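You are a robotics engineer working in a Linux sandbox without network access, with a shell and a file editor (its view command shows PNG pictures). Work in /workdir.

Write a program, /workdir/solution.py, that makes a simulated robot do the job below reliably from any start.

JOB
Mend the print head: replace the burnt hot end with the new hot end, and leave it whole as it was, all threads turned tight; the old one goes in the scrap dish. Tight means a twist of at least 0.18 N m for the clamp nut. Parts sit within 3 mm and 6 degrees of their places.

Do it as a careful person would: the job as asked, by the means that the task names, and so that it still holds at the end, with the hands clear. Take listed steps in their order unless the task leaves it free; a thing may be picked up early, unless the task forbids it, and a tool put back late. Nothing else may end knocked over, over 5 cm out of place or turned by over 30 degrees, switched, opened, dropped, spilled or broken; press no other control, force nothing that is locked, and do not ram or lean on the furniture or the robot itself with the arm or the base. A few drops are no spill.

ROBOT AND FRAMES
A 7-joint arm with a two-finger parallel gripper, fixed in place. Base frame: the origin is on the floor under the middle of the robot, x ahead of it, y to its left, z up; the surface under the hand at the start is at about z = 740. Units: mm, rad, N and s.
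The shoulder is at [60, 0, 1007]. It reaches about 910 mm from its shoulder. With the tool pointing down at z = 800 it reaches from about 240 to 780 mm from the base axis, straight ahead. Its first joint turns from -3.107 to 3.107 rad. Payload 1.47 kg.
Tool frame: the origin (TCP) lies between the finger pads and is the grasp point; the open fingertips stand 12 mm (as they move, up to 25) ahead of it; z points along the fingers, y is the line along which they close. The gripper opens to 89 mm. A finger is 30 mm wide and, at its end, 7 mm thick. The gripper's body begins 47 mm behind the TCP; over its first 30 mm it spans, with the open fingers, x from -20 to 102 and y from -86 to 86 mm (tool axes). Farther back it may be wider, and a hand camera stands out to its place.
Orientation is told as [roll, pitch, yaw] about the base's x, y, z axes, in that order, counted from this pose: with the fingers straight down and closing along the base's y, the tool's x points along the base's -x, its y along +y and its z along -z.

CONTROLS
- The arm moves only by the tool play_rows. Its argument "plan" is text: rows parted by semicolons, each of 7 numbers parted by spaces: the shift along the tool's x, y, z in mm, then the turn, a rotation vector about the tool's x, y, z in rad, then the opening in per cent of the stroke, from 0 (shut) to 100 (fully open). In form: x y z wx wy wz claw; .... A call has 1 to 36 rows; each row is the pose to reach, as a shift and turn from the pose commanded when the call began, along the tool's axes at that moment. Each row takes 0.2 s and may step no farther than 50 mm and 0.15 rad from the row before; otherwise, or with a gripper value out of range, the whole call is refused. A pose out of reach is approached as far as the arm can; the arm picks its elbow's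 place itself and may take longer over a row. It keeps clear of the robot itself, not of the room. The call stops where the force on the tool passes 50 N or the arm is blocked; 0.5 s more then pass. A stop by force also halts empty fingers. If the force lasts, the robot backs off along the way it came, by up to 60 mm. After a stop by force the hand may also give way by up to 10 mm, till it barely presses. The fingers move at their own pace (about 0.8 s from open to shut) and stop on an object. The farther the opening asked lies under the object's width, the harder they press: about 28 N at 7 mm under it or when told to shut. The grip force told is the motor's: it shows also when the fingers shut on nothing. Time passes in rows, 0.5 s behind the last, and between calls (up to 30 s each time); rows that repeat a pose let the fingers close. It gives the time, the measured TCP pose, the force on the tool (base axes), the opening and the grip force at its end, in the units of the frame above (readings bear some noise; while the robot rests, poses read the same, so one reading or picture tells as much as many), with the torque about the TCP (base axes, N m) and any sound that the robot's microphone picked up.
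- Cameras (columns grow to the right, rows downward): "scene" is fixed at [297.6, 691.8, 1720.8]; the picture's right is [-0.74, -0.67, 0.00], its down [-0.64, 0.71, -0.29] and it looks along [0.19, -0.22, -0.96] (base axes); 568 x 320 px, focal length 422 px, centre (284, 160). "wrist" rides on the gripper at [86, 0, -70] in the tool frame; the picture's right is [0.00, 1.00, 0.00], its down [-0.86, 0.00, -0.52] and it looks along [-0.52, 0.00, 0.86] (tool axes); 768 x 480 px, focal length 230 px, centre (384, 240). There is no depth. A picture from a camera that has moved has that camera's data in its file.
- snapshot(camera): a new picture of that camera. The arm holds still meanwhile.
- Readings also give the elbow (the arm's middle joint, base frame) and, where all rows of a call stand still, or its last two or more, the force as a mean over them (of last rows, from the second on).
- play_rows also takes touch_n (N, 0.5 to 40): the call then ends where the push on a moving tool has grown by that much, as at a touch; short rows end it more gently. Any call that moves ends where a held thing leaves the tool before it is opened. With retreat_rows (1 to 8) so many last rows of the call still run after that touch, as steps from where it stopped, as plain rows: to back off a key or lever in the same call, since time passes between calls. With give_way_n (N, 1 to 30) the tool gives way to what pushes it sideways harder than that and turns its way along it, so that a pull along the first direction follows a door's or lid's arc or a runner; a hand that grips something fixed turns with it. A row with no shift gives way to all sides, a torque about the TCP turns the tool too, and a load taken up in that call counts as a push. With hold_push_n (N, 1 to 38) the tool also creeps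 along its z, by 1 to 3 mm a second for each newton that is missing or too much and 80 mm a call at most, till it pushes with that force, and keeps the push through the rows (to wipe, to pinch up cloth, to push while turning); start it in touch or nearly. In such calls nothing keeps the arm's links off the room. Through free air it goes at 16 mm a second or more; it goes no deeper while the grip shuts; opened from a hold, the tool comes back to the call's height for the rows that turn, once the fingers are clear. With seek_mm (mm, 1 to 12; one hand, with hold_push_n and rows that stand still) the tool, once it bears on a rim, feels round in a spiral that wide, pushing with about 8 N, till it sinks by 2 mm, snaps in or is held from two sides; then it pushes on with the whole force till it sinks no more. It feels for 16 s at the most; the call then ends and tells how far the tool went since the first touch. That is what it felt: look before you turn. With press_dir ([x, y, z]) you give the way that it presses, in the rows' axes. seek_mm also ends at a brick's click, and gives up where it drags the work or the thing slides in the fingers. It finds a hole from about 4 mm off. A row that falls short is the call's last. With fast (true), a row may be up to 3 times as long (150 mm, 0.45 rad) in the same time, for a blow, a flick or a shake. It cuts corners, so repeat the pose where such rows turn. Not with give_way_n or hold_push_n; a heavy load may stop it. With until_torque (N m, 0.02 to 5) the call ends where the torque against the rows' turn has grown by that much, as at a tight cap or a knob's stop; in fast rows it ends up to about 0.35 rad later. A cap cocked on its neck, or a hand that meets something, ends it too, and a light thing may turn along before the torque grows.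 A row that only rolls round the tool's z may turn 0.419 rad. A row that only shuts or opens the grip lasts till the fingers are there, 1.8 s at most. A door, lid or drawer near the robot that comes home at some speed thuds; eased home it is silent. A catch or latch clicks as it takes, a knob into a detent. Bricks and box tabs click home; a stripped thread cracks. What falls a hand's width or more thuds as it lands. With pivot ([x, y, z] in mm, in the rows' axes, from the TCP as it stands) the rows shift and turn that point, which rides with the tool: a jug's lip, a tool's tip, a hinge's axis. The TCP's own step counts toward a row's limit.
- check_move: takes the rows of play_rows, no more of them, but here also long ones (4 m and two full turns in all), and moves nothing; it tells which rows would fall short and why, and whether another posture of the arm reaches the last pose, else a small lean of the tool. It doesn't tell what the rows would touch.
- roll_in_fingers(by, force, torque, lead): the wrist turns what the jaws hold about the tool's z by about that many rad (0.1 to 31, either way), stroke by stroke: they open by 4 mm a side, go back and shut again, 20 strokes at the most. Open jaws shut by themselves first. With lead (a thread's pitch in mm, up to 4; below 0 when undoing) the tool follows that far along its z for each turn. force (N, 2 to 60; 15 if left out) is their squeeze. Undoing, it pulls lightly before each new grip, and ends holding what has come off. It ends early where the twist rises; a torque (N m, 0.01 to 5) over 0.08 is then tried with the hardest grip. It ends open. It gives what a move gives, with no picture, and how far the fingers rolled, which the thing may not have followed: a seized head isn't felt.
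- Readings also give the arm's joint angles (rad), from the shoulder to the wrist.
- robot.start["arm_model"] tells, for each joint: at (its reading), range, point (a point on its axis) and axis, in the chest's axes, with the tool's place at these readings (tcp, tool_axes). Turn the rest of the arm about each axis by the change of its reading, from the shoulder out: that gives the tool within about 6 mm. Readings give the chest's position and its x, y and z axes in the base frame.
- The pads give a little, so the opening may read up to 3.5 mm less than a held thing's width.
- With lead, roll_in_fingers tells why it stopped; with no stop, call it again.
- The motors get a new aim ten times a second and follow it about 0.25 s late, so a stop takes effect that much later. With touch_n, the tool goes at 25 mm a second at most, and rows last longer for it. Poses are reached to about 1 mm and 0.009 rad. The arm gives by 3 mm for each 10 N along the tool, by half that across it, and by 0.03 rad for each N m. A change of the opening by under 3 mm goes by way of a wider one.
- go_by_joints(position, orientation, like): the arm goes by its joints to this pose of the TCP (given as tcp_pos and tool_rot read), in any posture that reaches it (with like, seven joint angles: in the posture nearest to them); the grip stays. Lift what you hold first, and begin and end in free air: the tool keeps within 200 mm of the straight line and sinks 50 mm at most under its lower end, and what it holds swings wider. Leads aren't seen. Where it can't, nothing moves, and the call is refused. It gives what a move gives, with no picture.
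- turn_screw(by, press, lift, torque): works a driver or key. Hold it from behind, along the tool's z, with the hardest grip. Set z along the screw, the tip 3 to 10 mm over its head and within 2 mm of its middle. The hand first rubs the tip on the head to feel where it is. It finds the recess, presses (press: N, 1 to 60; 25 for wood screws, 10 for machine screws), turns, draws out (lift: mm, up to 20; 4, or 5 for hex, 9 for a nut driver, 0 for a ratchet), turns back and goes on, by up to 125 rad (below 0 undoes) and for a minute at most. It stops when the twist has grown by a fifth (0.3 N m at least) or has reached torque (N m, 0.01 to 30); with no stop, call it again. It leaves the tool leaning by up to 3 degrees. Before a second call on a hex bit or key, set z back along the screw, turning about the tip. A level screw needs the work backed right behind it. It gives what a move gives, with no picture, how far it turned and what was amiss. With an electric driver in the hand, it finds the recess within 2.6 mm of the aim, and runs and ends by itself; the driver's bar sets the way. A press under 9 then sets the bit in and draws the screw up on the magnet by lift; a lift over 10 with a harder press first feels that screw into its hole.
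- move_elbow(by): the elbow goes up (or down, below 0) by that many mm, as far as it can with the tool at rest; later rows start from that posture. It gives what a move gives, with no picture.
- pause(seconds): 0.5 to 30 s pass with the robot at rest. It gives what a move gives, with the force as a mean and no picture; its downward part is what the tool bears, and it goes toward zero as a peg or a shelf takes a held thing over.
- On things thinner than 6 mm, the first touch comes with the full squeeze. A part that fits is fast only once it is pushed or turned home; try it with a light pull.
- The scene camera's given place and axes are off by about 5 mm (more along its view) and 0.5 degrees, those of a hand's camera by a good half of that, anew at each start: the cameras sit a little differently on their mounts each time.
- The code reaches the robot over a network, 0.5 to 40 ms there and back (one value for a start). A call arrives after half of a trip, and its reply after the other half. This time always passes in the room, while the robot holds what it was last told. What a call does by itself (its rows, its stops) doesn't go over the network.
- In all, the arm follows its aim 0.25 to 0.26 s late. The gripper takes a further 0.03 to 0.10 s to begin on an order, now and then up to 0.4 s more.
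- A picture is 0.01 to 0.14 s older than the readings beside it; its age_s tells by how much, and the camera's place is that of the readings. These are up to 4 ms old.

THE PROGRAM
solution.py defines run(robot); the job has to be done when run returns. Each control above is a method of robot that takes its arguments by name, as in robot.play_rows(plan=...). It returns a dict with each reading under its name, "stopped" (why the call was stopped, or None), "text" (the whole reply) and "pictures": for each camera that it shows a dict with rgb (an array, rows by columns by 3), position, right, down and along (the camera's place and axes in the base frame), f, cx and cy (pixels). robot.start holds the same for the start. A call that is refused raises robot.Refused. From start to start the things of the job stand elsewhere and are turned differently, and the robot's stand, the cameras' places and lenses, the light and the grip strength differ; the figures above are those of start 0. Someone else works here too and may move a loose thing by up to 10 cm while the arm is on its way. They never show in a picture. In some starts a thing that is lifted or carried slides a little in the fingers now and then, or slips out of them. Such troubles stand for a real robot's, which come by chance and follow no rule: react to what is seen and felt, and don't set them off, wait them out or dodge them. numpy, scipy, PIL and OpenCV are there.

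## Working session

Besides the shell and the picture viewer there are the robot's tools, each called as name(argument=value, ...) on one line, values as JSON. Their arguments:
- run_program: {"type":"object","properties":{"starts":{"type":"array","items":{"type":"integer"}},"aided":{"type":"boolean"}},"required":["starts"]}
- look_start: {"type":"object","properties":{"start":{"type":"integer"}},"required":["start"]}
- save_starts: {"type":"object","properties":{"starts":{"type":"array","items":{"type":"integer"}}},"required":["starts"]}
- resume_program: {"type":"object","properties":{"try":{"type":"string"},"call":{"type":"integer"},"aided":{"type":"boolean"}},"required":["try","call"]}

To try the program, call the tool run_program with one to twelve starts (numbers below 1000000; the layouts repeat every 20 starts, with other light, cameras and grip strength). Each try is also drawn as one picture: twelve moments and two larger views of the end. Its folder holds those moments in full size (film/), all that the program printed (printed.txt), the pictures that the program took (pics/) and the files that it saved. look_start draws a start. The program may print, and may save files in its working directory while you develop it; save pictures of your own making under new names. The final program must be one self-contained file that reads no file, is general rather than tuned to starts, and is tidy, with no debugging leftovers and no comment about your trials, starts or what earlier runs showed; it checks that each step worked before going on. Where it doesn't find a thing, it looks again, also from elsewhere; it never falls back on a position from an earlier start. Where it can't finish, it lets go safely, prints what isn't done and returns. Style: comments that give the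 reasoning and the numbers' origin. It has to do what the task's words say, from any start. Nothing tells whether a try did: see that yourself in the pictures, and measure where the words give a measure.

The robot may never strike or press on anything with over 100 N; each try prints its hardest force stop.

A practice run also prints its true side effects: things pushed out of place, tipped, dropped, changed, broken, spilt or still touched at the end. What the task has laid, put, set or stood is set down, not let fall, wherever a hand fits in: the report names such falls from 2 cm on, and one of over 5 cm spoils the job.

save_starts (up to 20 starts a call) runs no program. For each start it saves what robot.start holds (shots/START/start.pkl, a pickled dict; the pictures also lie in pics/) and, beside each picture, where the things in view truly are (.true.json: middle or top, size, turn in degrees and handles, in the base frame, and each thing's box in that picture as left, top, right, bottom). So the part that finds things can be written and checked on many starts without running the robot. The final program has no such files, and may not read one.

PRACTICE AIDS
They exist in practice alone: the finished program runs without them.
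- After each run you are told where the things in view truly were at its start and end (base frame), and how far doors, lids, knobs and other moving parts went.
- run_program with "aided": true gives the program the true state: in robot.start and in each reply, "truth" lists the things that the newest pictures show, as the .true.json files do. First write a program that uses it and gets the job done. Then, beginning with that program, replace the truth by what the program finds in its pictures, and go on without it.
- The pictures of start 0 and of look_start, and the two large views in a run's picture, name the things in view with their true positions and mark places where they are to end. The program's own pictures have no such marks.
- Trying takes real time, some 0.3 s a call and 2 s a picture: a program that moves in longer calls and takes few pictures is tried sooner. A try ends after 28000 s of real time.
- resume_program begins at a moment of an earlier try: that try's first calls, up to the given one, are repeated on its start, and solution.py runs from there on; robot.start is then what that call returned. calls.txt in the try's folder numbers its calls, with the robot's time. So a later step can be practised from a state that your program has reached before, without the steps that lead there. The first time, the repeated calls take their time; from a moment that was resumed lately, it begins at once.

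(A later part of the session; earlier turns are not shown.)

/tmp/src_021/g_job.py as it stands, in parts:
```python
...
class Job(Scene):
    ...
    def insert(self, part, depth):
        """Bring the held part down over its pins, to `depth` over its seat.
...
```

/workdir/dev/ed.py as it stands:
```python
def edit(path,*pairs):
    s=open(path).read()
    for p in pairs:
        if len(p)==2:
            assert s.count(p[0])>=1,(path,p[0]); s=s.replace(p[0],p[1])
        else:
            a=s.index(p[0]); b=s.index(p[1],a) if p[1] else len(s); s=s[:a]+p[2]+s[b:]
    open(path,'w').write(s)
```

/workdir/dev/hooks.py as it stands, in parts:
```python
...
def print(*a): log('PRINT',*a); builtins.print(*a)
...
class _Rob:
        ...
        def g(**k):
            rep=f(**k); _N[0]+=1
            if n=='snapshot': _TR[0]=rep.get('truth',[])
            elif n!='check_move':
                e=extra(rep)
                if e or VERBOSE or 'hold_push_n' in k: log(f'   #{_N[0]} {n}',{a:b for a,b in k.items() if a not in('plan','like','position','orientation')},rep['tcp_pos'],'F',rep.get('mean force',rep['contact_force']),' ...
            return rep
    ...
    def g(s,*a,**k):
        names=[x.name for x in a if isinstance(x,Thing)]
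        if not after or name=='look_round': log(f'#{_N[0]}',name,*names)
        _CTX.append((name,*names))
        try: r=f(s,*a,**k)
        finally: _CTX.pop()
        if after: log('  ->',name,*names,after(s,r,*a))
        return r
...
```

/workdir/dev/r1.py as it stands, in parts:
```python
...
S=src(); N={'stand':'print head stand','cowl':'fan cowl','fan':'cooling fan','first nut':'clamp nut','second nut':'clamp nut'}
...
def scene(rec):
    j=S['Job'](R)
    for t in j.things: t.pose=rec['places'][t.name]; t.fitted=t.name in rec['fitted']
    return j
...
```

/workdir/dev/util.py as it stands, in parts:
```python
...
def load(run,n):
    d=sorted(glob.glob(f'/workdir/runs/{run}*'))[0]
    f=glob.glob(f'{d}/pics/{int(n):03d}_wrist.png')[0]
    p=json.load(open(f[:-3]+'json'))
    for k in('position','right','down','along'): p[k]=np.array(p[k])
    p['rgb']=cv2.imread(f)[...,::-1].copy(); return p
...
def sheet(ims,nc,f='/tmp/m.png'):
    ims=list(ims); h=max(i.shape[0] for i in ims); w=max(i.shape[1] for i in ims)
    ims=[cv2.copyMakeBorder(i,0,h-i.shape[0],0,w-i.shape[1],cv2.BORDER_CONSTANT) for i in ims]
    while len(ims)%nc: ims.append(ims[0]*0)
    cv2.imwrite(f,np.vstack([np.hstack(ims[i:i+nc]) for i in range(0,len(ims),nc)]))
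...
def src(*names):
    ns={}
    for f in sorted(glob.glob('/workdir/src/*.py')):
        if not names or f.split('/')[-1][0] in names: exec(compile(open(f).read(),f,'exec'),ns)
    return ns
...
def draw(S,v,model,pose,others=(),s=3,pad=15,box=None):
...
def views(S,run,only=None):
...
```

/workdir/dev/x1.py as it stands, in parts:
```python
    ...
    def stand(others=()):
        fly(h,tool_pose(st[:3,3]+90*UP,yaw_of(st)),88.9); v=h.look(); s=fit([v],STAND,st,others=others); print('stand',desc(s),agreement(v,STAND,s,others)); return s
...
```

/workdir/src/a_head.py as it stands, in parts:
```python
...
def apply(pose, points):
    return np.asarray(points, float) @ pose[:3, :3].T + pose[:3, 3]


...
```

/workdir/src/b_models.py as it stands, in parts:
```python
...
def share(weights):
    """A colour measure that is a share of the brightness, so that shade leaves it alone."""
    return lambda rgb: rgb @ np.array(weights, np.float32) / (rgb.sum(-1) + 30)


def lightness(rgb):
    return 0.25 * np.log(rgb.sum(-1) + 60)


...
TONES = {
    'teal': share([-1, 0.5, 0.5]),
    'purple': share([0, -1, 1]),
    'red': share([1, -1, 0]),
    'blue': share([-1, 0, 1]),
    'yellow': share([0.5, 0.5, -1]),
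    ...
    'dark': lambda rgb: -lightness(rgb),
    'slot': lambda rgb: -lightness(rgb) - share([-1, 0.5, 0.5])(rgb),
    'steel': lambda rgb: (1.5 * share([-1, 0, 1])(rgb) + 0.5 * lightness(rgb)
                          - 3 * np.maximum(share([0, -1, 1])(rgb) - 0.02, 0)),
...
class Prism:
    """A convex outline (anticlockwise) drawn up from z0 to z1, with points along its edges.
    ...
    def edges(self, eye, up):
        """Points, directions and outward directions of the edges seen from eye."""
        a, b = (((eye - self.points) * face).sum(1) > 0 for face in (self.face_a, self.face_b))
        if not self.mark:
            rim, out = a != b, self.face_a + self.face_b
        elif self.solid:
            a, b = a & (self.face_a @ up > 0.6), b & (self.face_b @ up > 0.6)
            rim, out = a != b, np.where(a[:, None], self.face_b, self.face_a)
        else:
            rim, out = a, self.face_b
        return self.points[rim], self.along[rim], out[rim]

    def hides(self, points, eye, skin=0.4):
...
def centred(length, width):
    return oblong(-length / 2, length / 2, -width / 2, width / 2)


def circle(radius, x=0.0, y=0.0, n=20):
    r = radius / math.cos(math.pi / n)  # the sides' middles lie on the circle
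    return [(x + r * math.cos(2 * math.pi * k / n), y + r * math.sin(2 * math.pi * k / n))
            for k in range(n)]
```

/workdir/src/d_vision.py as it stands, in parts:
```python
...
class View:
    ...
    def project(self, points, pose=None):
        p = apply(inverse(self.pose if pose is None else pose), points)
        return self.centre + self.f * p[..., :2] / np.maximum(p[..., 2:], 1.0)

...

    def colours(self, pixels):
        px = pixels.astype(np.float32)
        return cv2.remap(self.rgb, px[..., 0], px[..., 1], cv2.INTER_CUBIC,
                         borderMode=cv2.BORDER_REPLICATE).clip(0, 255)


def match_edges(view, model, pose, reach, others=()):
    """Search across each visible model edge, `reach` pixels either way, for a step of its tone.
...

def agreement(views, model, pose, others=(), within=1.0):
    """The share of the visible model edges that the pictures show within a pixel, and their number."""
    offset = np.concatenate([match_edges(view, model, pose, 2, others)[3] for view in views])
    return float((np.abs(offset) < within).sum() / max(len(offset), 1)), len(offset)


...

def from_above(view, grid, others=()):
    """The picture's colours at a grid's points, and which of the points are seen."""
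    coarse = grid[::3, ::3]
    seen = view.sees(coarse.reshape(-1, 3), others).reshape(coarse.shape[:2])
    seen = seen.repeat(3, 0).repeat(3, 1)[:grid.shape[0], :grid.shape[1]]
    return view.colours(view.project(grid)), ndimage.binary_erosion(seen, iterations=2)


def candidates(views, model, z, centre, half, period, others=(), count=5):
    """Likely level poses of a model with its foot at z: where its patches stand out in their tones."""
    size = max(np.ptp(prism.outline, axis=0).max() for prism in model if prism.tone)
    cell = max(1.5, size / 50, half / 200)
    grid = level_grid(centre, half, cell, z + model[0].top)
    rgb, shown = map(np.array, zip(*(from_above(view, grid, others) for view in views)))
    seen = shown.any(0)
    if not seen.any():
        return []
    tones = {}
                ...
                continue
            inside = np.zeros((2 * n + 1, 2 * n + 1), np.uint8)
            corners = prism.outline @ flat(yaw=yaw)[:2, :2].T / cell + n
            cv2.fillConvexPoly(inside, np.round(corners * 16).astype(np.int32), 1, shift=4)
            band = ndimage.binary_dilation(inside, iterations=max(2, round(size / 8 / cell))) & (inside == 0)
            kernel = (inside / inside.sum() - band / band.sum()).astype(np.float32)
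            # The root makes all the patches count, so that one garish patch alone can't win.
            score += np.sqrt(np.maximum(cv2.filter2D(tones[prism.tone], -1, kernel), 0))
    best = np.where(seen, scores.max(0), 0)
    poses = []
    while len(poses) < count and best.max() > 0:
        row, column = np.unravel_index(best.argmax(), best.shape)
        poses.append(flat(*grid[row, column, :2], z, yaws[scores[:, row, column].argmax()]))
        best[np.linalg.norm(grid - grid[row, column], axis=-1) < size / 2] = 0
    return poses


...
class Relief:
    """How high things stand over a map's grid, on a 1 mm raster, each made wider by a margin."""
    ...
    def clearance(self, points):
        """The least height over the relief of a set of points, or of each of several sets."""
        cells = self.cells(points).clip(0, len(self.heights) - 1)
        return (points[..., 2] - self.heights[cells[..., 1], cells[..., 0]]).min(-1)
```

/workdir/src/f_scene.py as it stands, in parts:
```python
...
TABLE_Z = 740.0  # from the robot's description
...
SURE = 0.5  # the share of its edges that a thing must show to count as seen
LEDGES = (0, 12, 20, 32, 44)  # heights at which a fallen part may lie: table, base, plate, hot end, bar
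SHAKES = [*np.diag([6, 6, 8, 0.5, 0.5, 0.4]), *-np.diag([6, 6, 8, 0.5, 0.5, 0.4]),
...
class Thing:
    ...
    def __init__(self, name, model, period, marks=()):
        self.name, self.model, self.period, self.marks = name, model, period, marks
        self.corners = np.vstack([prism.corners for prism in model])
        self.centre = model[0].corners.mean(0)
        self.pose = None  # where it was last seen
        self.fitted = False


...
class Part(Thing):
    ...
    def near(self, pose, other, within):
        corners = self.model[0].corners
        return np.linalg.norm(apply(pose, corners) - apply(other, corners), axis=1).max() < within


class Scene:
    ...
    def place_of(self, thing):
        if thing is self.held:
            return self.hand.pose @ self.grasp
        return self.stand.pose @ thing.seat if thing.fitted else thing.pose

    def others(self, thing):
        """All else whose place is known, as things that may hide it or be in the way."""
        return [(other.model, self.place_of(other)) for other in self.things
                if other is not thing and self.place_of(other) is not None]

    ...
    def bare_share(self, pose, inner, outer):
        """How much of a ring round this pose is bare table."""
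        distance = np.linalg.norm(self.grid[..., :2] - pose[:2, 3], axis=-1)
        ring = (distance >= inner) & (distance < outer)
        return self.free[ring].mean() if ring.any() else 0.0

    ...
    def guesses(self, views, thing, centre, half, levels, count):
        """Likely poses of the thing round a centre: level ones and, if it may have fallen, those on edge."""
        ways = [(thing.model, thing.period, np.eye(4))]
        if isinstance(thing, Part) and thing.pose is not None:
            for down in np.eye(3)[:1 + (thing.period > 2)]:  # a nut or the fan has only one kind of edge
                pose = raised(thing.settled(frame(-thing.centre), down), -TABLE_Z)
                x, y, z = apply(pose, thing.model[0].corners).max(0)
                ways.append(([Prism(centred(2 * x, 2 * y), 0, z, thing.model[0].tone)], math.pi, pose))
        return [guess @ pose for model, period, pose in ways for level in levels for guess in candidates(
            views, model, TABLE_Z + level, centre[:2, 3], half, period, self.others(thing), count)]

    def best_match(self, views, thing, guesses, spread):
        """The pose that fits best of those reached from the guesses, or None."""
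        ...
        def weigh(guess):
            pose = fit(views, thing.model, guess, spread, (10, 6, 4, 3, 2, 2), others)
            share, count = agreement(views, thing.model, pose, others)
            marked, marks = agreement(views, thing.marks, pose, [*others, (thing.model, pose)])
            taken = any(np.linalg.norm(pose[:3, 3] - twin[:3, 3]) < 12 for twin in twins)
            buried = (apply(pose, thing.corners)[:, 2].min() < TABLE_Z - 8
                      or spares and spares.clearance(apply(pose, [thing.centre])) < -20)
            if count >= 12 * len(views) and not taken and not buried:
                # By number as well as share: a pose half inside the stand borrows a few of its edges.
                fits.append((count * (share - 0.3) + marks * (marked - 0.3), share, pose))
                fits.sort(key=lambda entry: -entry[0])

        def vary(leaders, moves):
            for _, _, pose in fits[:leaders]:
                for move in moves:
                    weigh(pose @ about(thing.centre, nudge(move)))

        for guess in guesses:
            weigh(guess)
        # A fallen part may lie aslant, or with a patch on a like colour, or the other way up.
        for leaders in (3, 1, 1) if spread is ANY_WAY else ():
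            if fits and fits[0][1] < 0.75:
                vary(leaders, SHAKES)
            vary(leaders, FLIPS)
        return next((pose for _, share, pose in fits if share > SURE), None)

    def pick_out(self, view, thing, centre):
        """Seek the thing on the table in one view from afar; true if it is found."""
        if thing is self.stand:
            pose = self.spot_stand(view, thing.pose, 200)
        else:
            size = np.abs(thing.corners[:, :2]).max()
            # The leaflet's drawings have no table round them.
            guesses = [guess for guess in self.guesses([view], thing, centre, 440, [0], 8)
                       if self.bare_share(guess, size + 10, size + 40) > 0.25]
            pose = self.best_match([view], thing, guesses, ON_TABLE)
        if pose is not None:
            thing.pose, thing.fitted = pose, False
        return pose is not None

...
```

View /tmp/m.png

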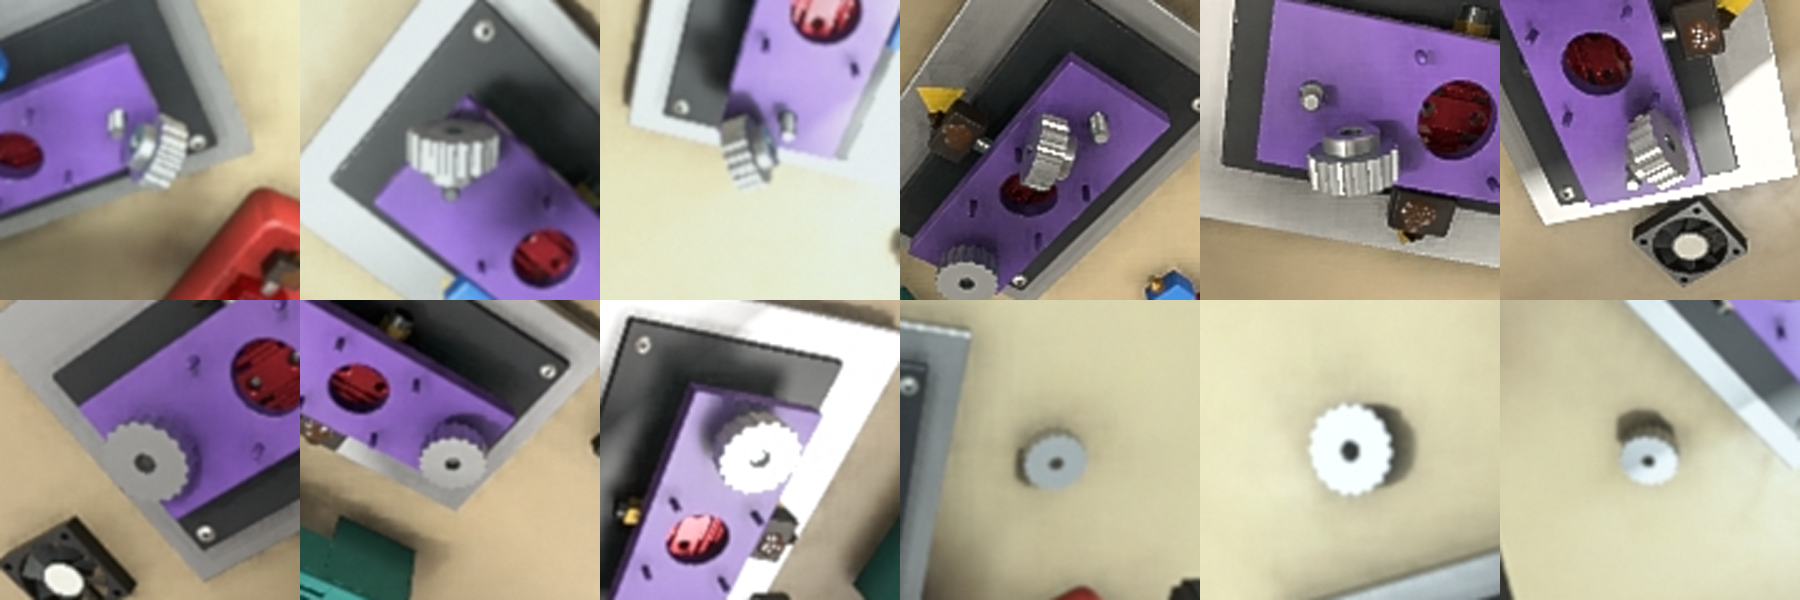

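```bash
cd /workdir && cat > /tmp/f3.py <<'EOF'
import sys; sys.path.insert(0,'/workdir/dev')
sys.argv=sys.argv[:1]
from r1 import *
ims=[]
for run,ns,c in (('019_start41',[247,249,251],[566,50,793]),('020_start51',[78,80,82],[458,144,793])):
    V=views(S,run,ns); vs=[V[n] for n in ns]; j=scene(vs[0].rec); th=j.nuts[0]; th.pose=j.place_of(th); o=j.others(th)
    j.grid=S['level_grid'](j.stand.pose[:2,3],440,4,740); j.free=cv2.imread(f'/workdir/runs/{run}/free.png',0)[::-1]>0
    res=[]
    for yaw in np.arange(0,6.28,0.3):
        p=S['flat'](*c,yaw)@S['nudge']([0,0,0,0,math.pi/2,0])@S['flat'](z=-7)
        p=S['fit'](vs,th.model,p,S['ANY_WAY'],(6,4,3,2,2),o); a=S['agreement'](vs,th.model,p,o); res.append((a[1]*(a[0]-.3),a,p))
    res.sort(key=lambda r:-r[0])
    for s,a,p in res[:3]: print(run,round(s),a,S['apply'](p,[0,0,7]).round(1),p[:3,2].round(2))
    ims+=[draw(S,v,th.model,res[0][2],o,s=4,box=36) for v in vs]
    G=j.guesses(vs,th,th.pose,170,S['LEDGES'],3)
    d=[(np.linalg.norm(S['apply'](g,th.centre)-c).round(),g[:3,2].round(1)) for g in G]; d.sort(key=lambda x:x[0]); print(d[:6])
sheet(ims,6)
EOF
python3 /tmp/f3.py
```

```text
019_start41 33 (0.6274509803921569, 102) [564.9  50.5 792.8] [ 1.    0.05 -0.03]
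019_start41 32 (0.6176470588235294, 102) [564.9  50.4 792.8] [ 1.    0.05 -0.03]
019_start41 31 (0.6078431372549019, 102) [564.9  50.4 792.8] [ 1.    0.05 -0.03]
[(np.float64(81.0), array([0., 0., 1.])), (np.float64(107.0), array([0., 0., 1.])), (np.float64(114.0), array([0.2, 1. , 0. ])), (np.float64(122.0), array([0., 0., 1.])), (np.float64(125.0), array([-0.,  1.,  0.])), (np.float64(130.0), array([-0.,  1.,  0.]))]
020_start51 26 (0.5588235294117647, 102) [457.7 143.4 793. ] [-0.89 -0.45 -0.  ]
020_start51 25 (0.5490196078431373, 102) [457.7 143.5 793. ] [-0.89 -0.45 -0.01]
020_start51 25 (0.5490196078431373, 102) [457.7 143.5 793. ] [-0.89 -0.45 -0.01]
[(np.float64(1.0), array([0., 0., 1.])), (np.float64(16.0), array([0., 0., 1.])), (np.float64(43.0), array([0., 0., 1.])), (np.float64(72.0), array([0., 0., 1.])), (np.float64(88.0), array([0., 0., 1.])), (np.float64(100.0), array([0., 0., 1.]))]
```

View /tmp/m.png

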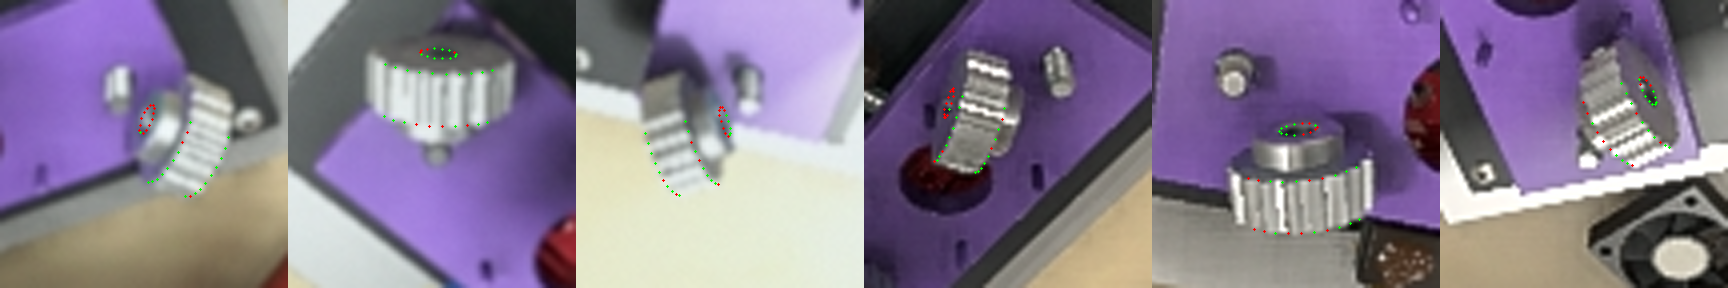

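```bash
cd /workdir && python3 - <<'EOF'
import sys; sys.path.insert(0,'dev')
from ed import edit
edit('src/b_models.py',("""        else:
            rim, out = a, self.face_b
""","""        else:  # at a grazing angle a mark's two rims run together
            sight = eye - self.points
            rim, out = (sight * self.face_a).sum(1) > 0.45 * np.linalg.norm(sight, axis=1), self.face_b
"""))
edit('src/d_vision.py',("def candidates(views, model, z, centre, half, period, others=(), count=5):\n    \"\"\"Likely level poses of a model with its foot at z: where its patches stand out in their tones.\"\"\"",
"def candidates(views, model, z, centre, half, period, others=(), count=5, support=None):\n    \"\"\"Likely level poses of a model with its foot at z: where its patches stand out in their tones.\n\n    With a relief as support, only where that comes up to the foot.\n    \"\"\""),
("    best = np.where(seen, scores.max(0), 0)\n","    if support:\n        seen &= support.clearance(grid[..., None, :]) < model[0].top + 6\n    best = np.where(seen, scores.max(0), 0)\n"))
edit('src/f_scene.py',("""        return [guess @ pose for model, period, pose in ways for level in levels for guess in candidates(
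            views, model, TABLE_Z + level, centre[:2, 3], half, period, self.others(thing), count)]
""","""        others = self.others(thing)
        support = Relief(others, self.grid, round(0.6 * thing.corners[:, 0].max()))
        return [guess @ pose for model, period, pose in ways for level in levels for guess in candidates(
            views, model, TABLE_Z + level, centre[:2, 3], half, period, others, count, support)]
"""))
EOF
python3 /tmp/f3.py; export OMP_NUM_THREADS=1; timeout 570 python3 dev/r1.py '019_*,020_*,021_start107' odd
```

```text
019_start41 31 (0.8166666666666667, 60) [565.4  50.3 792.6] [1.   0.05 0.01]
019_start41 31 (0.8166666666666667, 60) [570.2  50.4 792.6] [-1.   -0.05 -0.  ]
019_start41 30 (0.8, 60) [565.4  50.3 792.6] [1.   0.05 0.  ]
[(np.float64(107.0), array([0., 0., 1.])), (np.float64(114.0), array([0.2, 1. , 0. ])), (np.float64(121.0), array([0., 0., 1.])), (np.float64(122.0), array([0., 0., 1.])), (np.float64(123.0), array([0., 0., 1.])), (np.float64(125.0), array([-0.,  1.,  0.]))]
020_start51 24 (0.7, 60) [458.  143.5 792.9] [-0.9  -0.44 -0.03]
020_start51 24 (0.7, 60) [458.  143.5 792.9] [-0.9  -0.44 -0.02]
020_start51 23 (0.6833333333333333, 60) [458.  143.5 792.9] [-0.89 -0.45 -0.03]
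[(np.float64(1.0), array([0., 0., 1.])), (np.float64(8.0), array([1. , 0.2, 0. ])), (np.float64(10.0), array([1. , 0.2, 0. ])), (np.float64(16.0), array([0., 0., 1.])), (np.float64(43.0), array([0., 0., 1.])), (np.float64(72.0), array([0., 0., 1.]))]
BAD 019_start41 247 first nut: True fitted False z28 t37 ag0.53/72 err 184.6 true (53.0, 90) 15s
    019_start42 25 cowl: True fitted False z21 t180 ag0.85/444 err 0.8 true (21.0, 180) 11s
    019_start42 85 first nut: True fitted False z7 t180 ag0.94/150 err 0.4 true (7.0, 180) 12s
    019_start42 209 burnt hot end: True fitted False z7 t0 ag0.91/404 err 0.3 true (7.0, 180) 21s
    019_start42 219 burnt hot end: True fitted False z7 t0 ag0.93/403 err 1.2 true (7.0, 180) 21s
    019_start43 156 second nut: True fitted False z7 t180 ag0.98/150 err 0.5 true (7.0, 180) 8s
    019_start43 175 second nut: True fitted False z7 t180 ag0.99/150 err 0.8 true (7.0, 180) 7s
BAD 019_start43 215 second nut: True fitted False z7 t180 ag0.99/150 err -1.0 true None 8s
BAD 019_start43 244 clamp bar: True fitted False z50 t48 ag0.89/505 err -1.0 true None 11s
BAD 019_start43 273 burnt hot end: True fitted False z13 t27 ag0.87/400 err -1.0 true None 22s
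BAD 019_start43 317 new hot end: True fitted False z28 t17 ag0.93/400 err -1.0 true None 21s
BAD 019_start43 402 first nut: True fitted False z12 t151 ag0.99/150 err -1.0 true None 8s
    019_start43 442 first nut: True fitted False z7 t180 ag0.98/150 err 0.3 true (7.0, 180) 8s
    019_start45 38 cowl: True fitted False z21 t180 ag0.82/444 err 0.4 true (21.0, 180) 10s
    019_start45 105 second nut: True fitted False z7 t180 ag0.98/150 err 0.9 true (7.0, 180) 9s
    019_start45 125 second nut: True fitted False z7 t180 ag0.83/150 err 0.3 true (7.0, 180) 15s
BAD 019_start45 145 second nut: True fitted False z7 t180 ag0.85/150 err -1.0 true None 13s
    019_start45 354 second nut: True fitted False z7 t180 ag0.95/150 err 0.2 true (7.0, 180) 9s
    019_start46 23 cowl: True fitted False z21 t180 ag0.88/436 err 0.8 true (21.0, 180) 9s
    019_start48 23 cowl: True fitted False z30 t172 ag0.87/359 err 0.5 true (30.0, 172) 10s
BAD 019_start48 145 burnt hot end: True fitted False z15 t90 ag0.45/224 err 22.6 true (22.0, 159) 31s
    020_start50 51 fan: True fitted False z11 t161 ag0.94/270 err 0.6 true (11.0, 162) 10s
BAD 020_start50 88 first nut: True fitted False z13 t90 ag0.87/60 err -1.0 true None 7s
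BAD 020_start51 78 first nut: True fitted False z51 t74 ag0.64/80 err 2.3 true (53.0, 90) 14s
    020_start52 115 second nut: True fitted False z7 t180 ag0.91/150 err 0.2 true (7.0, 180) 8s
    020_start52 136 second nut: True fitted False z7 t180 ag0.95/150 err 0.6 true (7.0, 180) 12s
BAD 020_start52 160 second nut: True fitted False z7 t180 ag0.94/150 err -1.0 true None 7s
    020_start52 486 second nut: True fitted False z7 t180 ag0.94/150 err 0.5 true (7.0, 180) 8s
    020_start54 165 second nut: True fitted False z7 t180 ag1.00/150 err 0.2 true (7.0, 180) 8s
BAD 020_start54 186 second nut: True fitted False z7 t180 ag0.97/150 err -1.0 true None 8s
    020_start54 210 second nut: True fitted False z7 t180 ag1.00/150 err 0.8 true (7.0, 180) 8s
BAD 020_start55 63 first nut: False fitted False z42 t0 ag0.01/150 err 207.9 true (13.0, 90) 15s
BAD 020_start56 89 second nut: True fitted False z12 t30 ag0.60/50 err 1444.4 true (-727.0, 90) 14s
BAD 020_start56 99 second nut: False fitted False z14 t30 ag0.10/150 err -1.0 true None 13s
BAD 021_start107 218 fan: True fitted False z5 t180 ag1.00/270 err -1.0 true None 10s
BAD 021_start107 249 cowl: True fitted False z28 t90 ag0.93/431 err -1.0 true None 10s
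36 cases 17 bad; time 11.93596809440189 30.57925009727478
```

```bash
cd /workdir && cat > /tmp/f4.py <<'EOF'
import sys; sys.path.insert(0,'/workdir/dev')
sys.argv=sys.argv[:1]
from r1 import *
ims=[]
for run,ns,c in (('019_start41',[247,249,251],[566,50,793]),('020_start51',[78,80,82],[458,144,793])):
    V=views(S,run,ns); vs=[V[n] for n in ns]; j=scene(vs[0].rec); th=j.nuts[0]; th.pose=j.place_of(th); o=j.others(th)
    j.grid=S['level_grid'](j.stand.pose[:2,3],440,4,740)
    for z in (740+44+14,740+44+26,740+40+23):
        g=S['level_grid'](th.pose[:2,3],110,0.75,z)
        rgb,shown=map(np.array,zip(*(S['from_above'](v,g,o) for v in vs)))
        t=(S['TONES']['steel'](rgb)*shown).sum(0)/np.maximum(shown.sum(0),1)
        m=(rgb*shown[...,None]).sum(0)/np.maximum(shown.sum(0),1)[...,None]
        ims.append(m[::-1,:,::-1].astype(np.uint8)); ims.append(np.repeat(((t[::-1]-0.5)*700).clip(0,255).astype(np.uint8)[...,None],3,2))
    G=j.guesses(vs,th,th.pose,170,[44],3); print(j.stand.pose[:3,3],[(S['apply'](g,th.centre).round(),g[:3,2].round(1)) for g in G])
sheet(ims,6)
EOF
python3 /tmp/f4.py
```

```text
[526.22486827  12.92827678 740.        ] [(array([457., 148., 793.]), array([0., 0., 1.])), (array([499., -50., 793.]), array([0., 0., 1.])), (array([397.,  92., 793.]), array([0., 0., 1.])), (array([441., 157., 797.]), array([-0.4,  0.9,  0. ])), (array([460., 152., 797.]), array([0.5, 0.8, 0. ])), (array([462., 139., 797.]), array([-0.9,  0.5,  0. ]))]
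[474.75135189 116.13003308 740.        ] [(array([481.,  76., 793.]), array([0., 0., 1.])), (array([459., 143., 793.]), array([0., 0., 1.])), (array([526., -10., 793.]), array([0., 0., 1.])), (array([495., -16., 797.]), array([-0.,  1.,  0.])), (array([451., 151., 797.]), array([1. , 0.2, 0. ])), (array([507.,  -8., 797.]), array([-1. ,  0.1,  0. ]))]
```

View /tmp/m.png

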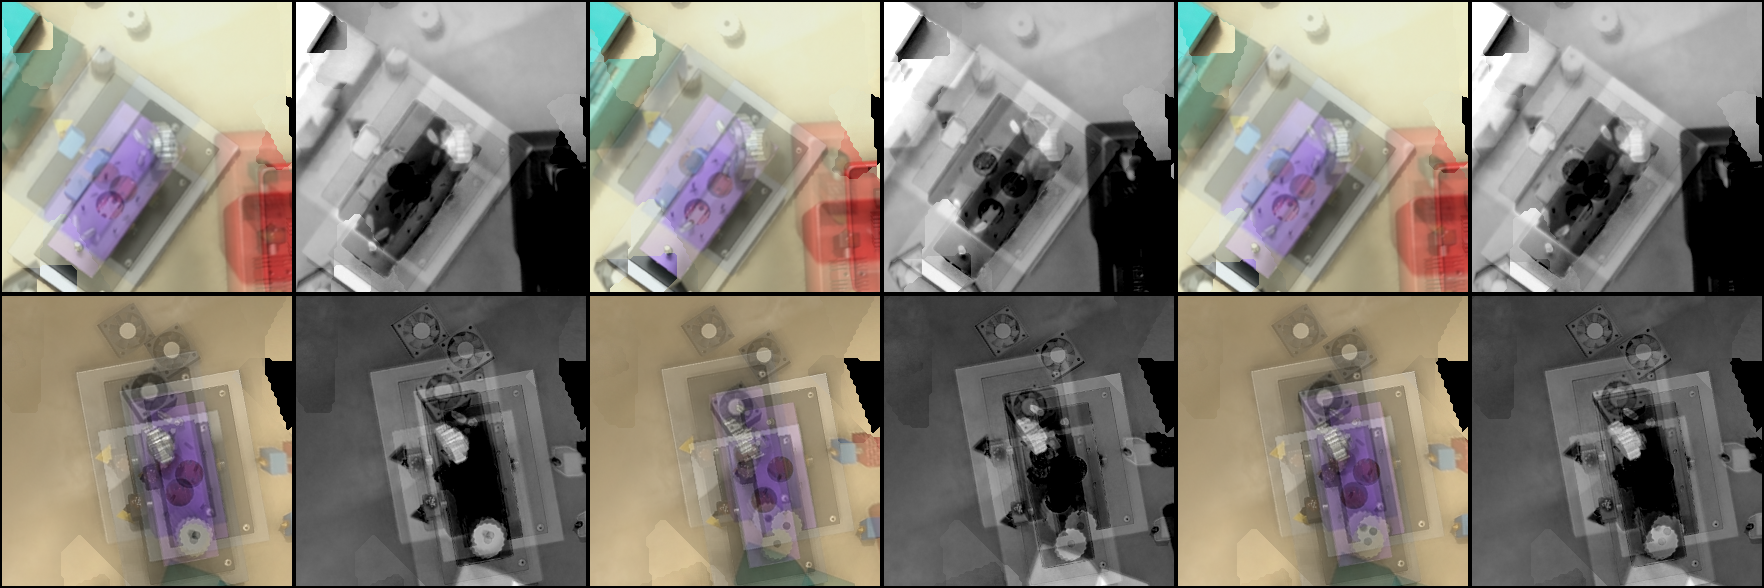

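```bash
cd /workdir && python3 - <<'EOF'
import sys; sys.path.insert(0,'dev')
from ed import edit
edit('src/b_models.py',("    'steel': lambda rgb:","}\n","""    'steel': lambda rgb: (1.5 * TONES['blue'](rgb) + 0.5 * lightness(rgb)  # bluer than the table, but no paint
                          - 3 * np.maximum(TONES['purple'](rgb) - 0.02, 0)
                          - 3 * np.maximum(TONES['teal'](rgb) - 0.04, 0)),
"""),("'slot': lambda rgb: -lightness(rgb) - share([-1, 0.5, 0.5])(rgb),","'slot': lambda rgb: -lightness(rgb) - TONES['teal'](rgb),"))
edit('src/f_scene.py',("""                ways.append(([Prism(centred(2 * x, 2 * y), 0, z, thing.model[0].tone)], math.pi, pose))
""","""                top = z if thing.period else 0.8 * z  # a wheel's bulk lies under its crest
                ways.append(([Prism(centred(2 * x, 2 * y), 0, top, thing.model[0].tone)], math.pi, pose))
"""))
EOF
python3 /tmp/f3.py; export OMP_NUM_THREADS=1; timeout 570 python3 dev/r1.py '019_*,020_*' nut
```

```text
019_start41 31 (0.8166666666666667, 60) [565.4  50.3 792.6] [1.   0.05 0.01]
019_start41 31 (0.8166666666666667, 60) [570.2  50.5 792.6] [-1.   -0.05 -0.01]
019_start41 30 (0.8, 60) [565.4  50.3 792.6] [1.   0.05 0.  ]
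[(np.float64(3.0), array([0., 0., 1.])), (np.float64(4.0), array([1. , 0.2, 0. ])), (np.float64(67.0), array([-0.7,  0.7,  0. ])), (np.float64(85.0), array([0., 0., 1.])), (np.float64(91.0), array([-0.,  1.,  0.])), (np.float64(106.0), array([0.8, 0.6, 0. ]))]
020_start51 24 (0.7, 60) [458.  143.5 792.9] [-0.9  -0.44 -0.03]
020_start51 24 (0.7, 60) [458.  143.5 792.9] [-0.9  -0.44 -0.02]
020_start51 23 (0.6833333333333333, 60) [458.  143.5 792.9] [-0.89 -0.45 -0.03]
[(np.float64(1.0), array([0., 0., 1.])), (np.float64(4.0), array([1. , 0.2, 0. ])), (np.float64(10.0), array([1. , 0.2, 0. ])), (np.float64(12.0), array([0.4, 0.9, 0. ])), (np.float64(16.0), array([0., 0., 1.])), (np.float64(19.0), array([0.7, 0.7, 0. ]))]
BAD 019_start43 215 second nut: True fitted False z7 t180 ag0.99/150 err -1.0 true None 6s
BAD 019_start43 402 first nut: True fitted False z12 t151 ag0.99/150 err -1.0 true None 7s
BAD 019_start45 145 second nut: True fitted False z7 t180 ag0.85/150 err -1.0 true None 11s
BAD 020_start50 88 first nut: True fitted False z13 t90 ag0.87/60 err -1.0 true None 6s
BAD 020_start51 78 first nut: True fitted False z51 t75 ag0.58/74 err 2.5 true (53.0, 90) 13s
BAD 020_start52 160 second nut: True fitted False z7 t180 ag0.94/150 err -1.0 true None 8s
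BAD 020_start54 186 second nut: True fitted False z7 t180 ag0.97/150 err -1.0 true None 9s
BAD 020_start55 63 first nut: True fitted False z35 t78 ag0.52/56 err 278.8 true (13.0, 90) 16s
BAD 020_start56 89 second nut: True fitted False z12 t30 ag0.60/50 err 1444.4 true (-727.0, 90) 15s
BAD 020_start56 99 second nut: False fitted False z14 t30 ag0.10/150 err -1.0 true None 16s
46 cases 10 bad; time 8.9369238200395 17.605754375457764
```

```bash
cd /workdir && python3 - <<'EOF'
import sys; sys.path.insert(0,'dev')
from ed import edit
edit('src/f_scene.py',("            if count >= 12 * len(views) and not taken and not buried:\n","        def vary","""            if not taken and not buried:
                # By number as well as share: a pose half inside the stand borrows a few of its edges.
                fits.append((count * (share - CHANCE) + marks * (marked - CHANCE), share, pose))
                fits.sort(key=lambda entry: -entry[0])

"""),("        return next((pose for _, share, pose in fits if share > SURE), None)","        return next((pose for score, share, pose in fits if share > SURE and score > 6 * len(views)), None)"),
("LEDGES =","CHANCE = 0.3  # the share that any model finds in clutter\nLEDGES ="))
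EOF
cat > /tmp/f5.py <<'EOF'
import sys; sys.path.insert(0,'/workdir/dev')
sys.argv=sys.argv[:1]
from r1 import *
ims=[]
run,ns='019_start48',[145,147,149]
V=views(S,run); ns=[n for n in V if n>=145][:3]; vs=[V[n] for n in ns]; j=scene(vs[0].rec); th=j.burnt; th.pose=j.place_of(th); o=j.others(th)
j.grid=S['level_grid'](j.stand.pose[:2,3],440,4,740); j.free=cv2.imread(f'/workdir/runs/{run}/free.png',0)[::-1]>0
t=[t for t in vs[0].rec['truth'] if t['name']==th.name][0]; print(t); c=np.array(t['centre'])
res=[]
for yaw in np.arange(0,6.28,0.5):
  for tx in (-.4,0,.4):
    p=S['flat'](*c,yaw)@S['nudge']([0,0,0,tx,0,0])@S['flat'](y=10,z=-7)
    p=S['fit'](vs,th.model,p,S['ANY_WAY'],(6,4,3,2,2),o); a=S['agreement'](vs,th.model,p,o); res.append((a[1]*(a[0]-.3),a,p))
res.sort(key=lambda r:-r[0])
for s,a,p in res[:3]: print(run,round(s),a,S['apply'](p,[0,-10,7]).round(1),p[:3,2].round(2))
ims+=[draw(S,v,th.model,res[0][2],o,s=3,box=50) for v in vs]
G=j.guesses(vs,th,th.pose,170,S['LEDGES'],3)
d=[(np.linalg.norm(S['apply'](g,[0,-10,7])-c).round(),g[:3,2].round(1),g[:3,1].round(1)) for g in G]; d.sort(key=lambda x:x[0]); print(d[:6],res[0][2][:3,1])
p=j.best_match(vs,th,G,S['ANY_WAY'])
if p is not None: print(S['agreement'](vs,th.model,p,o)); ims+=[draw(S,v,th.model,p,o,s=3,box=50) for v in vs]
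sheet(ims,6)
EOF
python3 /tmp/f5.py
```

```text
{'name': 'burnt hot end', 'centre': [751.0, -80.0, 762.0], 'size': [30.0, 79.0, 14.0], 'yaw': -5.0, 'tilt': 159, 'foot_top_z': [741.0, 784.0]}
019_start48 131 (0.6216216216216216, 407) [751.  -79.8 762. ] [-0.1  -0.35  0.93]
019_start48 131 (0.6216216216216216, 407) [751.  -79.9 762. ] [-0.1  -0.34  0.93]
019_start48 77 (0.5317220543806647, 331) [751.9 -80.1 756.8] [-0.1   0.48  0.87]
[(np.float64(17.0), array([0., 0., 1.]), array([-0.1, -1. ,  0. ])), (np.float64(19.0), array([0., 0., 1.]), array([-0.3, -0.9,  0. ])), (np.float64(19.0), array([0., 0., 1.]), array([0.3, 1. , 0. ])), (np.float64(22.0), array([-1., -0.,  0.]), array([-0., -0., -1.])), (np.float64(23.0), array([0., 0., 1.]), array([-1. ,  0.2,  0. ])), (np.float64(23.0), array([0., 0., 1.]), array([-1. ,  0.2,  0. ]))] [-0.06933108 -0.9328459  -0.3535417 ]
(0.5852534562211982, 217)
```

View /tmp/m.png

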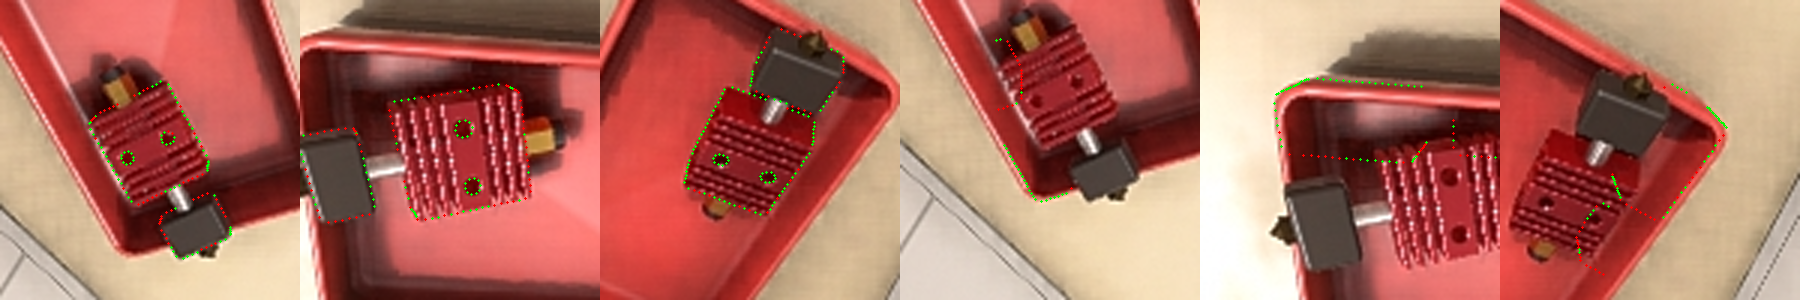

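```bash
cd /workdir && python3 - <<'EOF'
import sys; sys.path.insert(0,'dev')
from ed import edit
edit('src/f_scene.py',("""                ways.append(([Prism(centred(2 * x, 2 * y), 0, top, thing.model[0].tone)], math.pi, pose))
""","""                if np.ptp(thing.corners @ down) < 2.4 * 2 * max(x, y):  # too slender to land on end otherwise
                    ways.append(([Prism(centred(2 * x, 2 * y), 0, top, thing.model[0].tone)], math.pi, pose))
"""),
("""        def vary(leaders, moves):
            for _, _, pose in fits[:leaders]:
""","""        def vary(leaders, moves):
            unlike = [pose for i, (_, _, pose) in enumerate(fits)
                      if not any(thing.near(pose, better, 3) for _, _, better in fits[:i])]
            for pose in unlike[:leaders]:
"""),("for leaders in (3, 1, 1) if","for leaders in (4, 2, 1) if"))
EOF
python3 /tmp/f5.py | tail -1; export OMP_NUM_THREADS=1; (timeout 1500 python3 dev/r1.py '018_*,019_*,020_*,021_*' > /tmp/r1.out 2>&1 &) ; sleep 2
```

```text
(0.5029411764705882, 340)
```

```bash
cd /workdir && pkill -f dev/r1.py; python3 - <<'EOF'
import sys; sys.path.insert(0,'dev')
from ed import edit
edit('src/f_scene.py',("support = Relief(others, self.grid, round(0.6 * thing.corners[:, 0].max()))","support = Relief(others, self.grid, thing.size)"),
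("        self.centre = model[0].corners.mean(0)\n","        self.centre, self.size = model[0].corners.mean(0), round(np.abs(self.corners[:, :2]).max())\n"),
("""            size = np.abs(thing.corners[:, :2]).max()
""",""),("self.bare_share(guess, size + 10, size + 40)","self.bare_share(guess, thing.size + 10, thing.size + 40)"))
EOF
python3 /tmp/f5.py | tail -2; export OMP_NUM_THREADS=1; (timeout 2500 python3 dev/r1.py '019_*,020_*,021_*' > /tmp/r1.out 2>&1 &) ; sleep 1
```

```text
[(np.float64(4.0), array([0., 0., 1.]), array([-0.8, -0.6,  0. ])), (np.float64(10.0), array([0., 0., 1.]), array([-0.3, -0.9,  0. ])), (np.float64(14.0), array([0., 0., 1.]), array([-0.3, -0.9,  0. ])), (np.float64(18.0), array([0., 0., 1.]), array([ 0.3, -1. ,  0. ])), (np.float64(19.0), array([0., 0., 1.]), array([-0.3, -0.9,  0. ])), (np.float64(22.0), array([0., 0., 1.]), array([-1. ,  0.2,  0. ]))] [-0.06933108 -0.9328459  -0.3535417 ]
(0.5852534562211982, 217)
```

```bash
cd /workdir && pkill -f dev/r1.py; python3 - <<'EOF'
import sys; sys.path.insert(0,'dev')
from ed import edit
edit('src/d_vision.py',("    def colours(self, pixels):","""    def on_outline(self, points, things):
        \"\"\"Which of these points in the picture lie within two pixels of the outline of one of the things.\"\"\"
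        lines = np.zeros(self.rgb.shape[:2], np.uint8)
        for corners in (apply(pose, prism.corners) for model, pose in things for prism in model if prism.tone):
            cv2.polylines(lines, [cv2.convexHull(self.project(corners).round().astype(np.int32))], True, 1, 3)
        columns, rows = self.project(points).round().astype(int).T
        return lines[rows, columns] > 0

    def colours(self, pixels):"""),
("def agreement(views, model, pose, others=(), within=1.0):","    return float(",'''def agreement(views, model, pose, others=(), within=1.0, lenders=()):
    """The share of the visible model edges that the pictures show within a pixel, and their number.

    Edges that may as well be those of the `lenders` are left out.
    """
    offset = np.zeros(0)
    for view in views:
        points, _, _, offsets = match_edges(view, model, pose, 2, others)
        offset = np.r_[offset, offsets[~view.on_outline(apply(pose, points), lenders)]]
'''))
edit('src/f_scene.py',("            share, count = agreement(views, thing.model, pose, others)\n            marked,","            share, count = agreement(views, thing.model, pose, others, lenders=others)\n            marked,"))
EOF
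python3 /tmp/f5.py | tail -1; export OMP_NUM_THREADS=1; (timeout 2500 python3 dev/r1.py '019_*,020_*,021_*' > /tmp/r1.out 2>&1 &) ; sleep 1
```

```text
(0.6423173803526449, 397)
```

```bash
cd /workdir && cat > /tmp/f6.py <<'EOF'
import sys; sys.path.insert(0,'/workdir/dev')
from util import *
S=src(); ims=[]
for n in range(100,112):
    d=f'runs/021_start{n}'; V=pickle.load(open(d+'/views.pkl','rb')); 
    v=[v for v in V if v['ctx'] and v['ctx'][0][0]=='scrap']; v=(v or V)[0]; st=[v for v in V if v['places']['stand'] is not None][0]['places']['stand']
    free=cv2.imread(d+'/free.png')[::-1].copy()//2; im=cv2.resize(free,None,fx=2,fy=2,interpolation=0); o=st[:2,3]-440
    px=lambda p:np.round((np.asarray(p)[...,:2]-o)/2).astype(np.int32)
    M=dict(zip(['stand','scrap dish','cowl','fan','first nut','second nut','clamp bar','new hot end'],['STAND','DISH','COWL','FAN','NUT','NUT','BAR','NEW_HOT_END']))
    for k,m in M.items():
        if v['places'][k] is not None: cv2.polylines(im,[cv2.convexHull(px(S['apply'](v['places'][k],np.vstack([p.corners for p in S[m]]))))],True,(0,255,255),1)
    for r in (330,520,660): cv2.circle(im,tuple(map(int,px([60,0]))),r//2,(255,128,0),1)
    for t in json.load(open(f'shots/{n%20}/pics/000_scene.true.json')) if 0 else []: pass
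    ims.append(im[::-1])
sheet(ims,4)
EOF
python3 /tmp/f6.py; ls shots/0 shots/0/pics; cat shots/0/pics/*scene.true.json | tr -d ' \n' | cut -c1-2500; echo; for r in 019_start45 020_start52 019_start43; do echo $r; grep -n "PRINT\|screw_on\|roll_in" runs/$r/log.txt | cut -c1-210 | tail -12; done
```

```text
shots/0:
pics
start.pkl

shots/0/pics:
000_scene.json
000_scene.png
000_scene.true.json
000_wrist.json
000_wrist.png
000_wrist.true.json
{"time_s":0.0,"things":[{"name":"printheadstand","centre":[444.0,488.0,765.0],"size":[170.0,120.0,51.0],"yaw":-101.0,"tilt":0,"foot_top_z":[740.0,791.0],"box":[251,139,338,220]},{"name":"newhotend","centre":[647.0,585.0,747.0],"size":[30.0,79.0,14.0],"yaw":-164.0,"tilt":0,"foot_top_z":[740.0,754.0],"box":[195,139,216,168]},{"name":"clampbar","centre":[444.0,488.0,780.0],"size":[116.0,46.0,16.0],"yaw":-101.0,"tilt":0,"foot_top_z":[772.0,788.0],"box":[284,161,307,184]},{"name":"coolingfan","centre":[444.0,488.0,785.0],"size":[40.0,40.0,10.0],"yaw":-101.0,"tilt":0,"foot_top_z":[780.0,790.0],"box":[284,162,307,183]},{"name":"fancowl","centre":[444.0,488.0,779.0],"size":[127.0,56.0,42.0],"yaw":-101.0,"tilt":0,"foot_top_z":[758.0,800.0],"box":[266,147,325,202]},{"name":"burnthotend","centre":[434.0,489.0,765.0],"size":[30.0,79.0,14.0],"yaw":-101.0,"tilt":0,"foot_top_z":[758.0,772.0],"box":[288,166,310,193]},{"name":"dish","top":[494.0,288.0,744.0],"size":[119.0,79.0],"yaw":-131.0}]}

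019_start45
272:[981|994] PRINT Stopped: the same step keeps going wrong. Not done: take off the second nut; take off the clamp bar; put the burnt hot end into the scrap dish; fit the new hot end; fit the clamp bar; fit th
020_start52
266:[991|1082] #446 screw_on first nut
267:[1047|1156]    #458 roll_in_fingers {'by': 31, 'force': 15, 'lead': 1, 'torque': 0.36} [532.6, 125.8, 813.8] F [-0.07, 0.1, 0.1] o 38.4 q7 -0.44 fingers rolled: 4.712 | strokes: 5 | stopped: the twist at th
268:[1082|1184]    #460 roll_in_fingers {'by': 31, 'force': 15, 'lead': 1, 'torque': 0.36} [532.6, 125.8, 814.1] F [0.21, 0.15, -0.08] o 38.7 q7 0.213 fingers rolled: 4.067 | strokes: 5 | stopped: the twist at 
322:[1355|1384] PRINT Stopped: the second nut can not be brought into a good grip. Not done: fit the second nut; fit the fan; fit the cowl.
019_start43
288:[1143|1219] PRINT Stopped: the first nut can not be brought into a good grip. Not done: fit the first nut; fit the second nut; fit the fan; fit the cowl.
```

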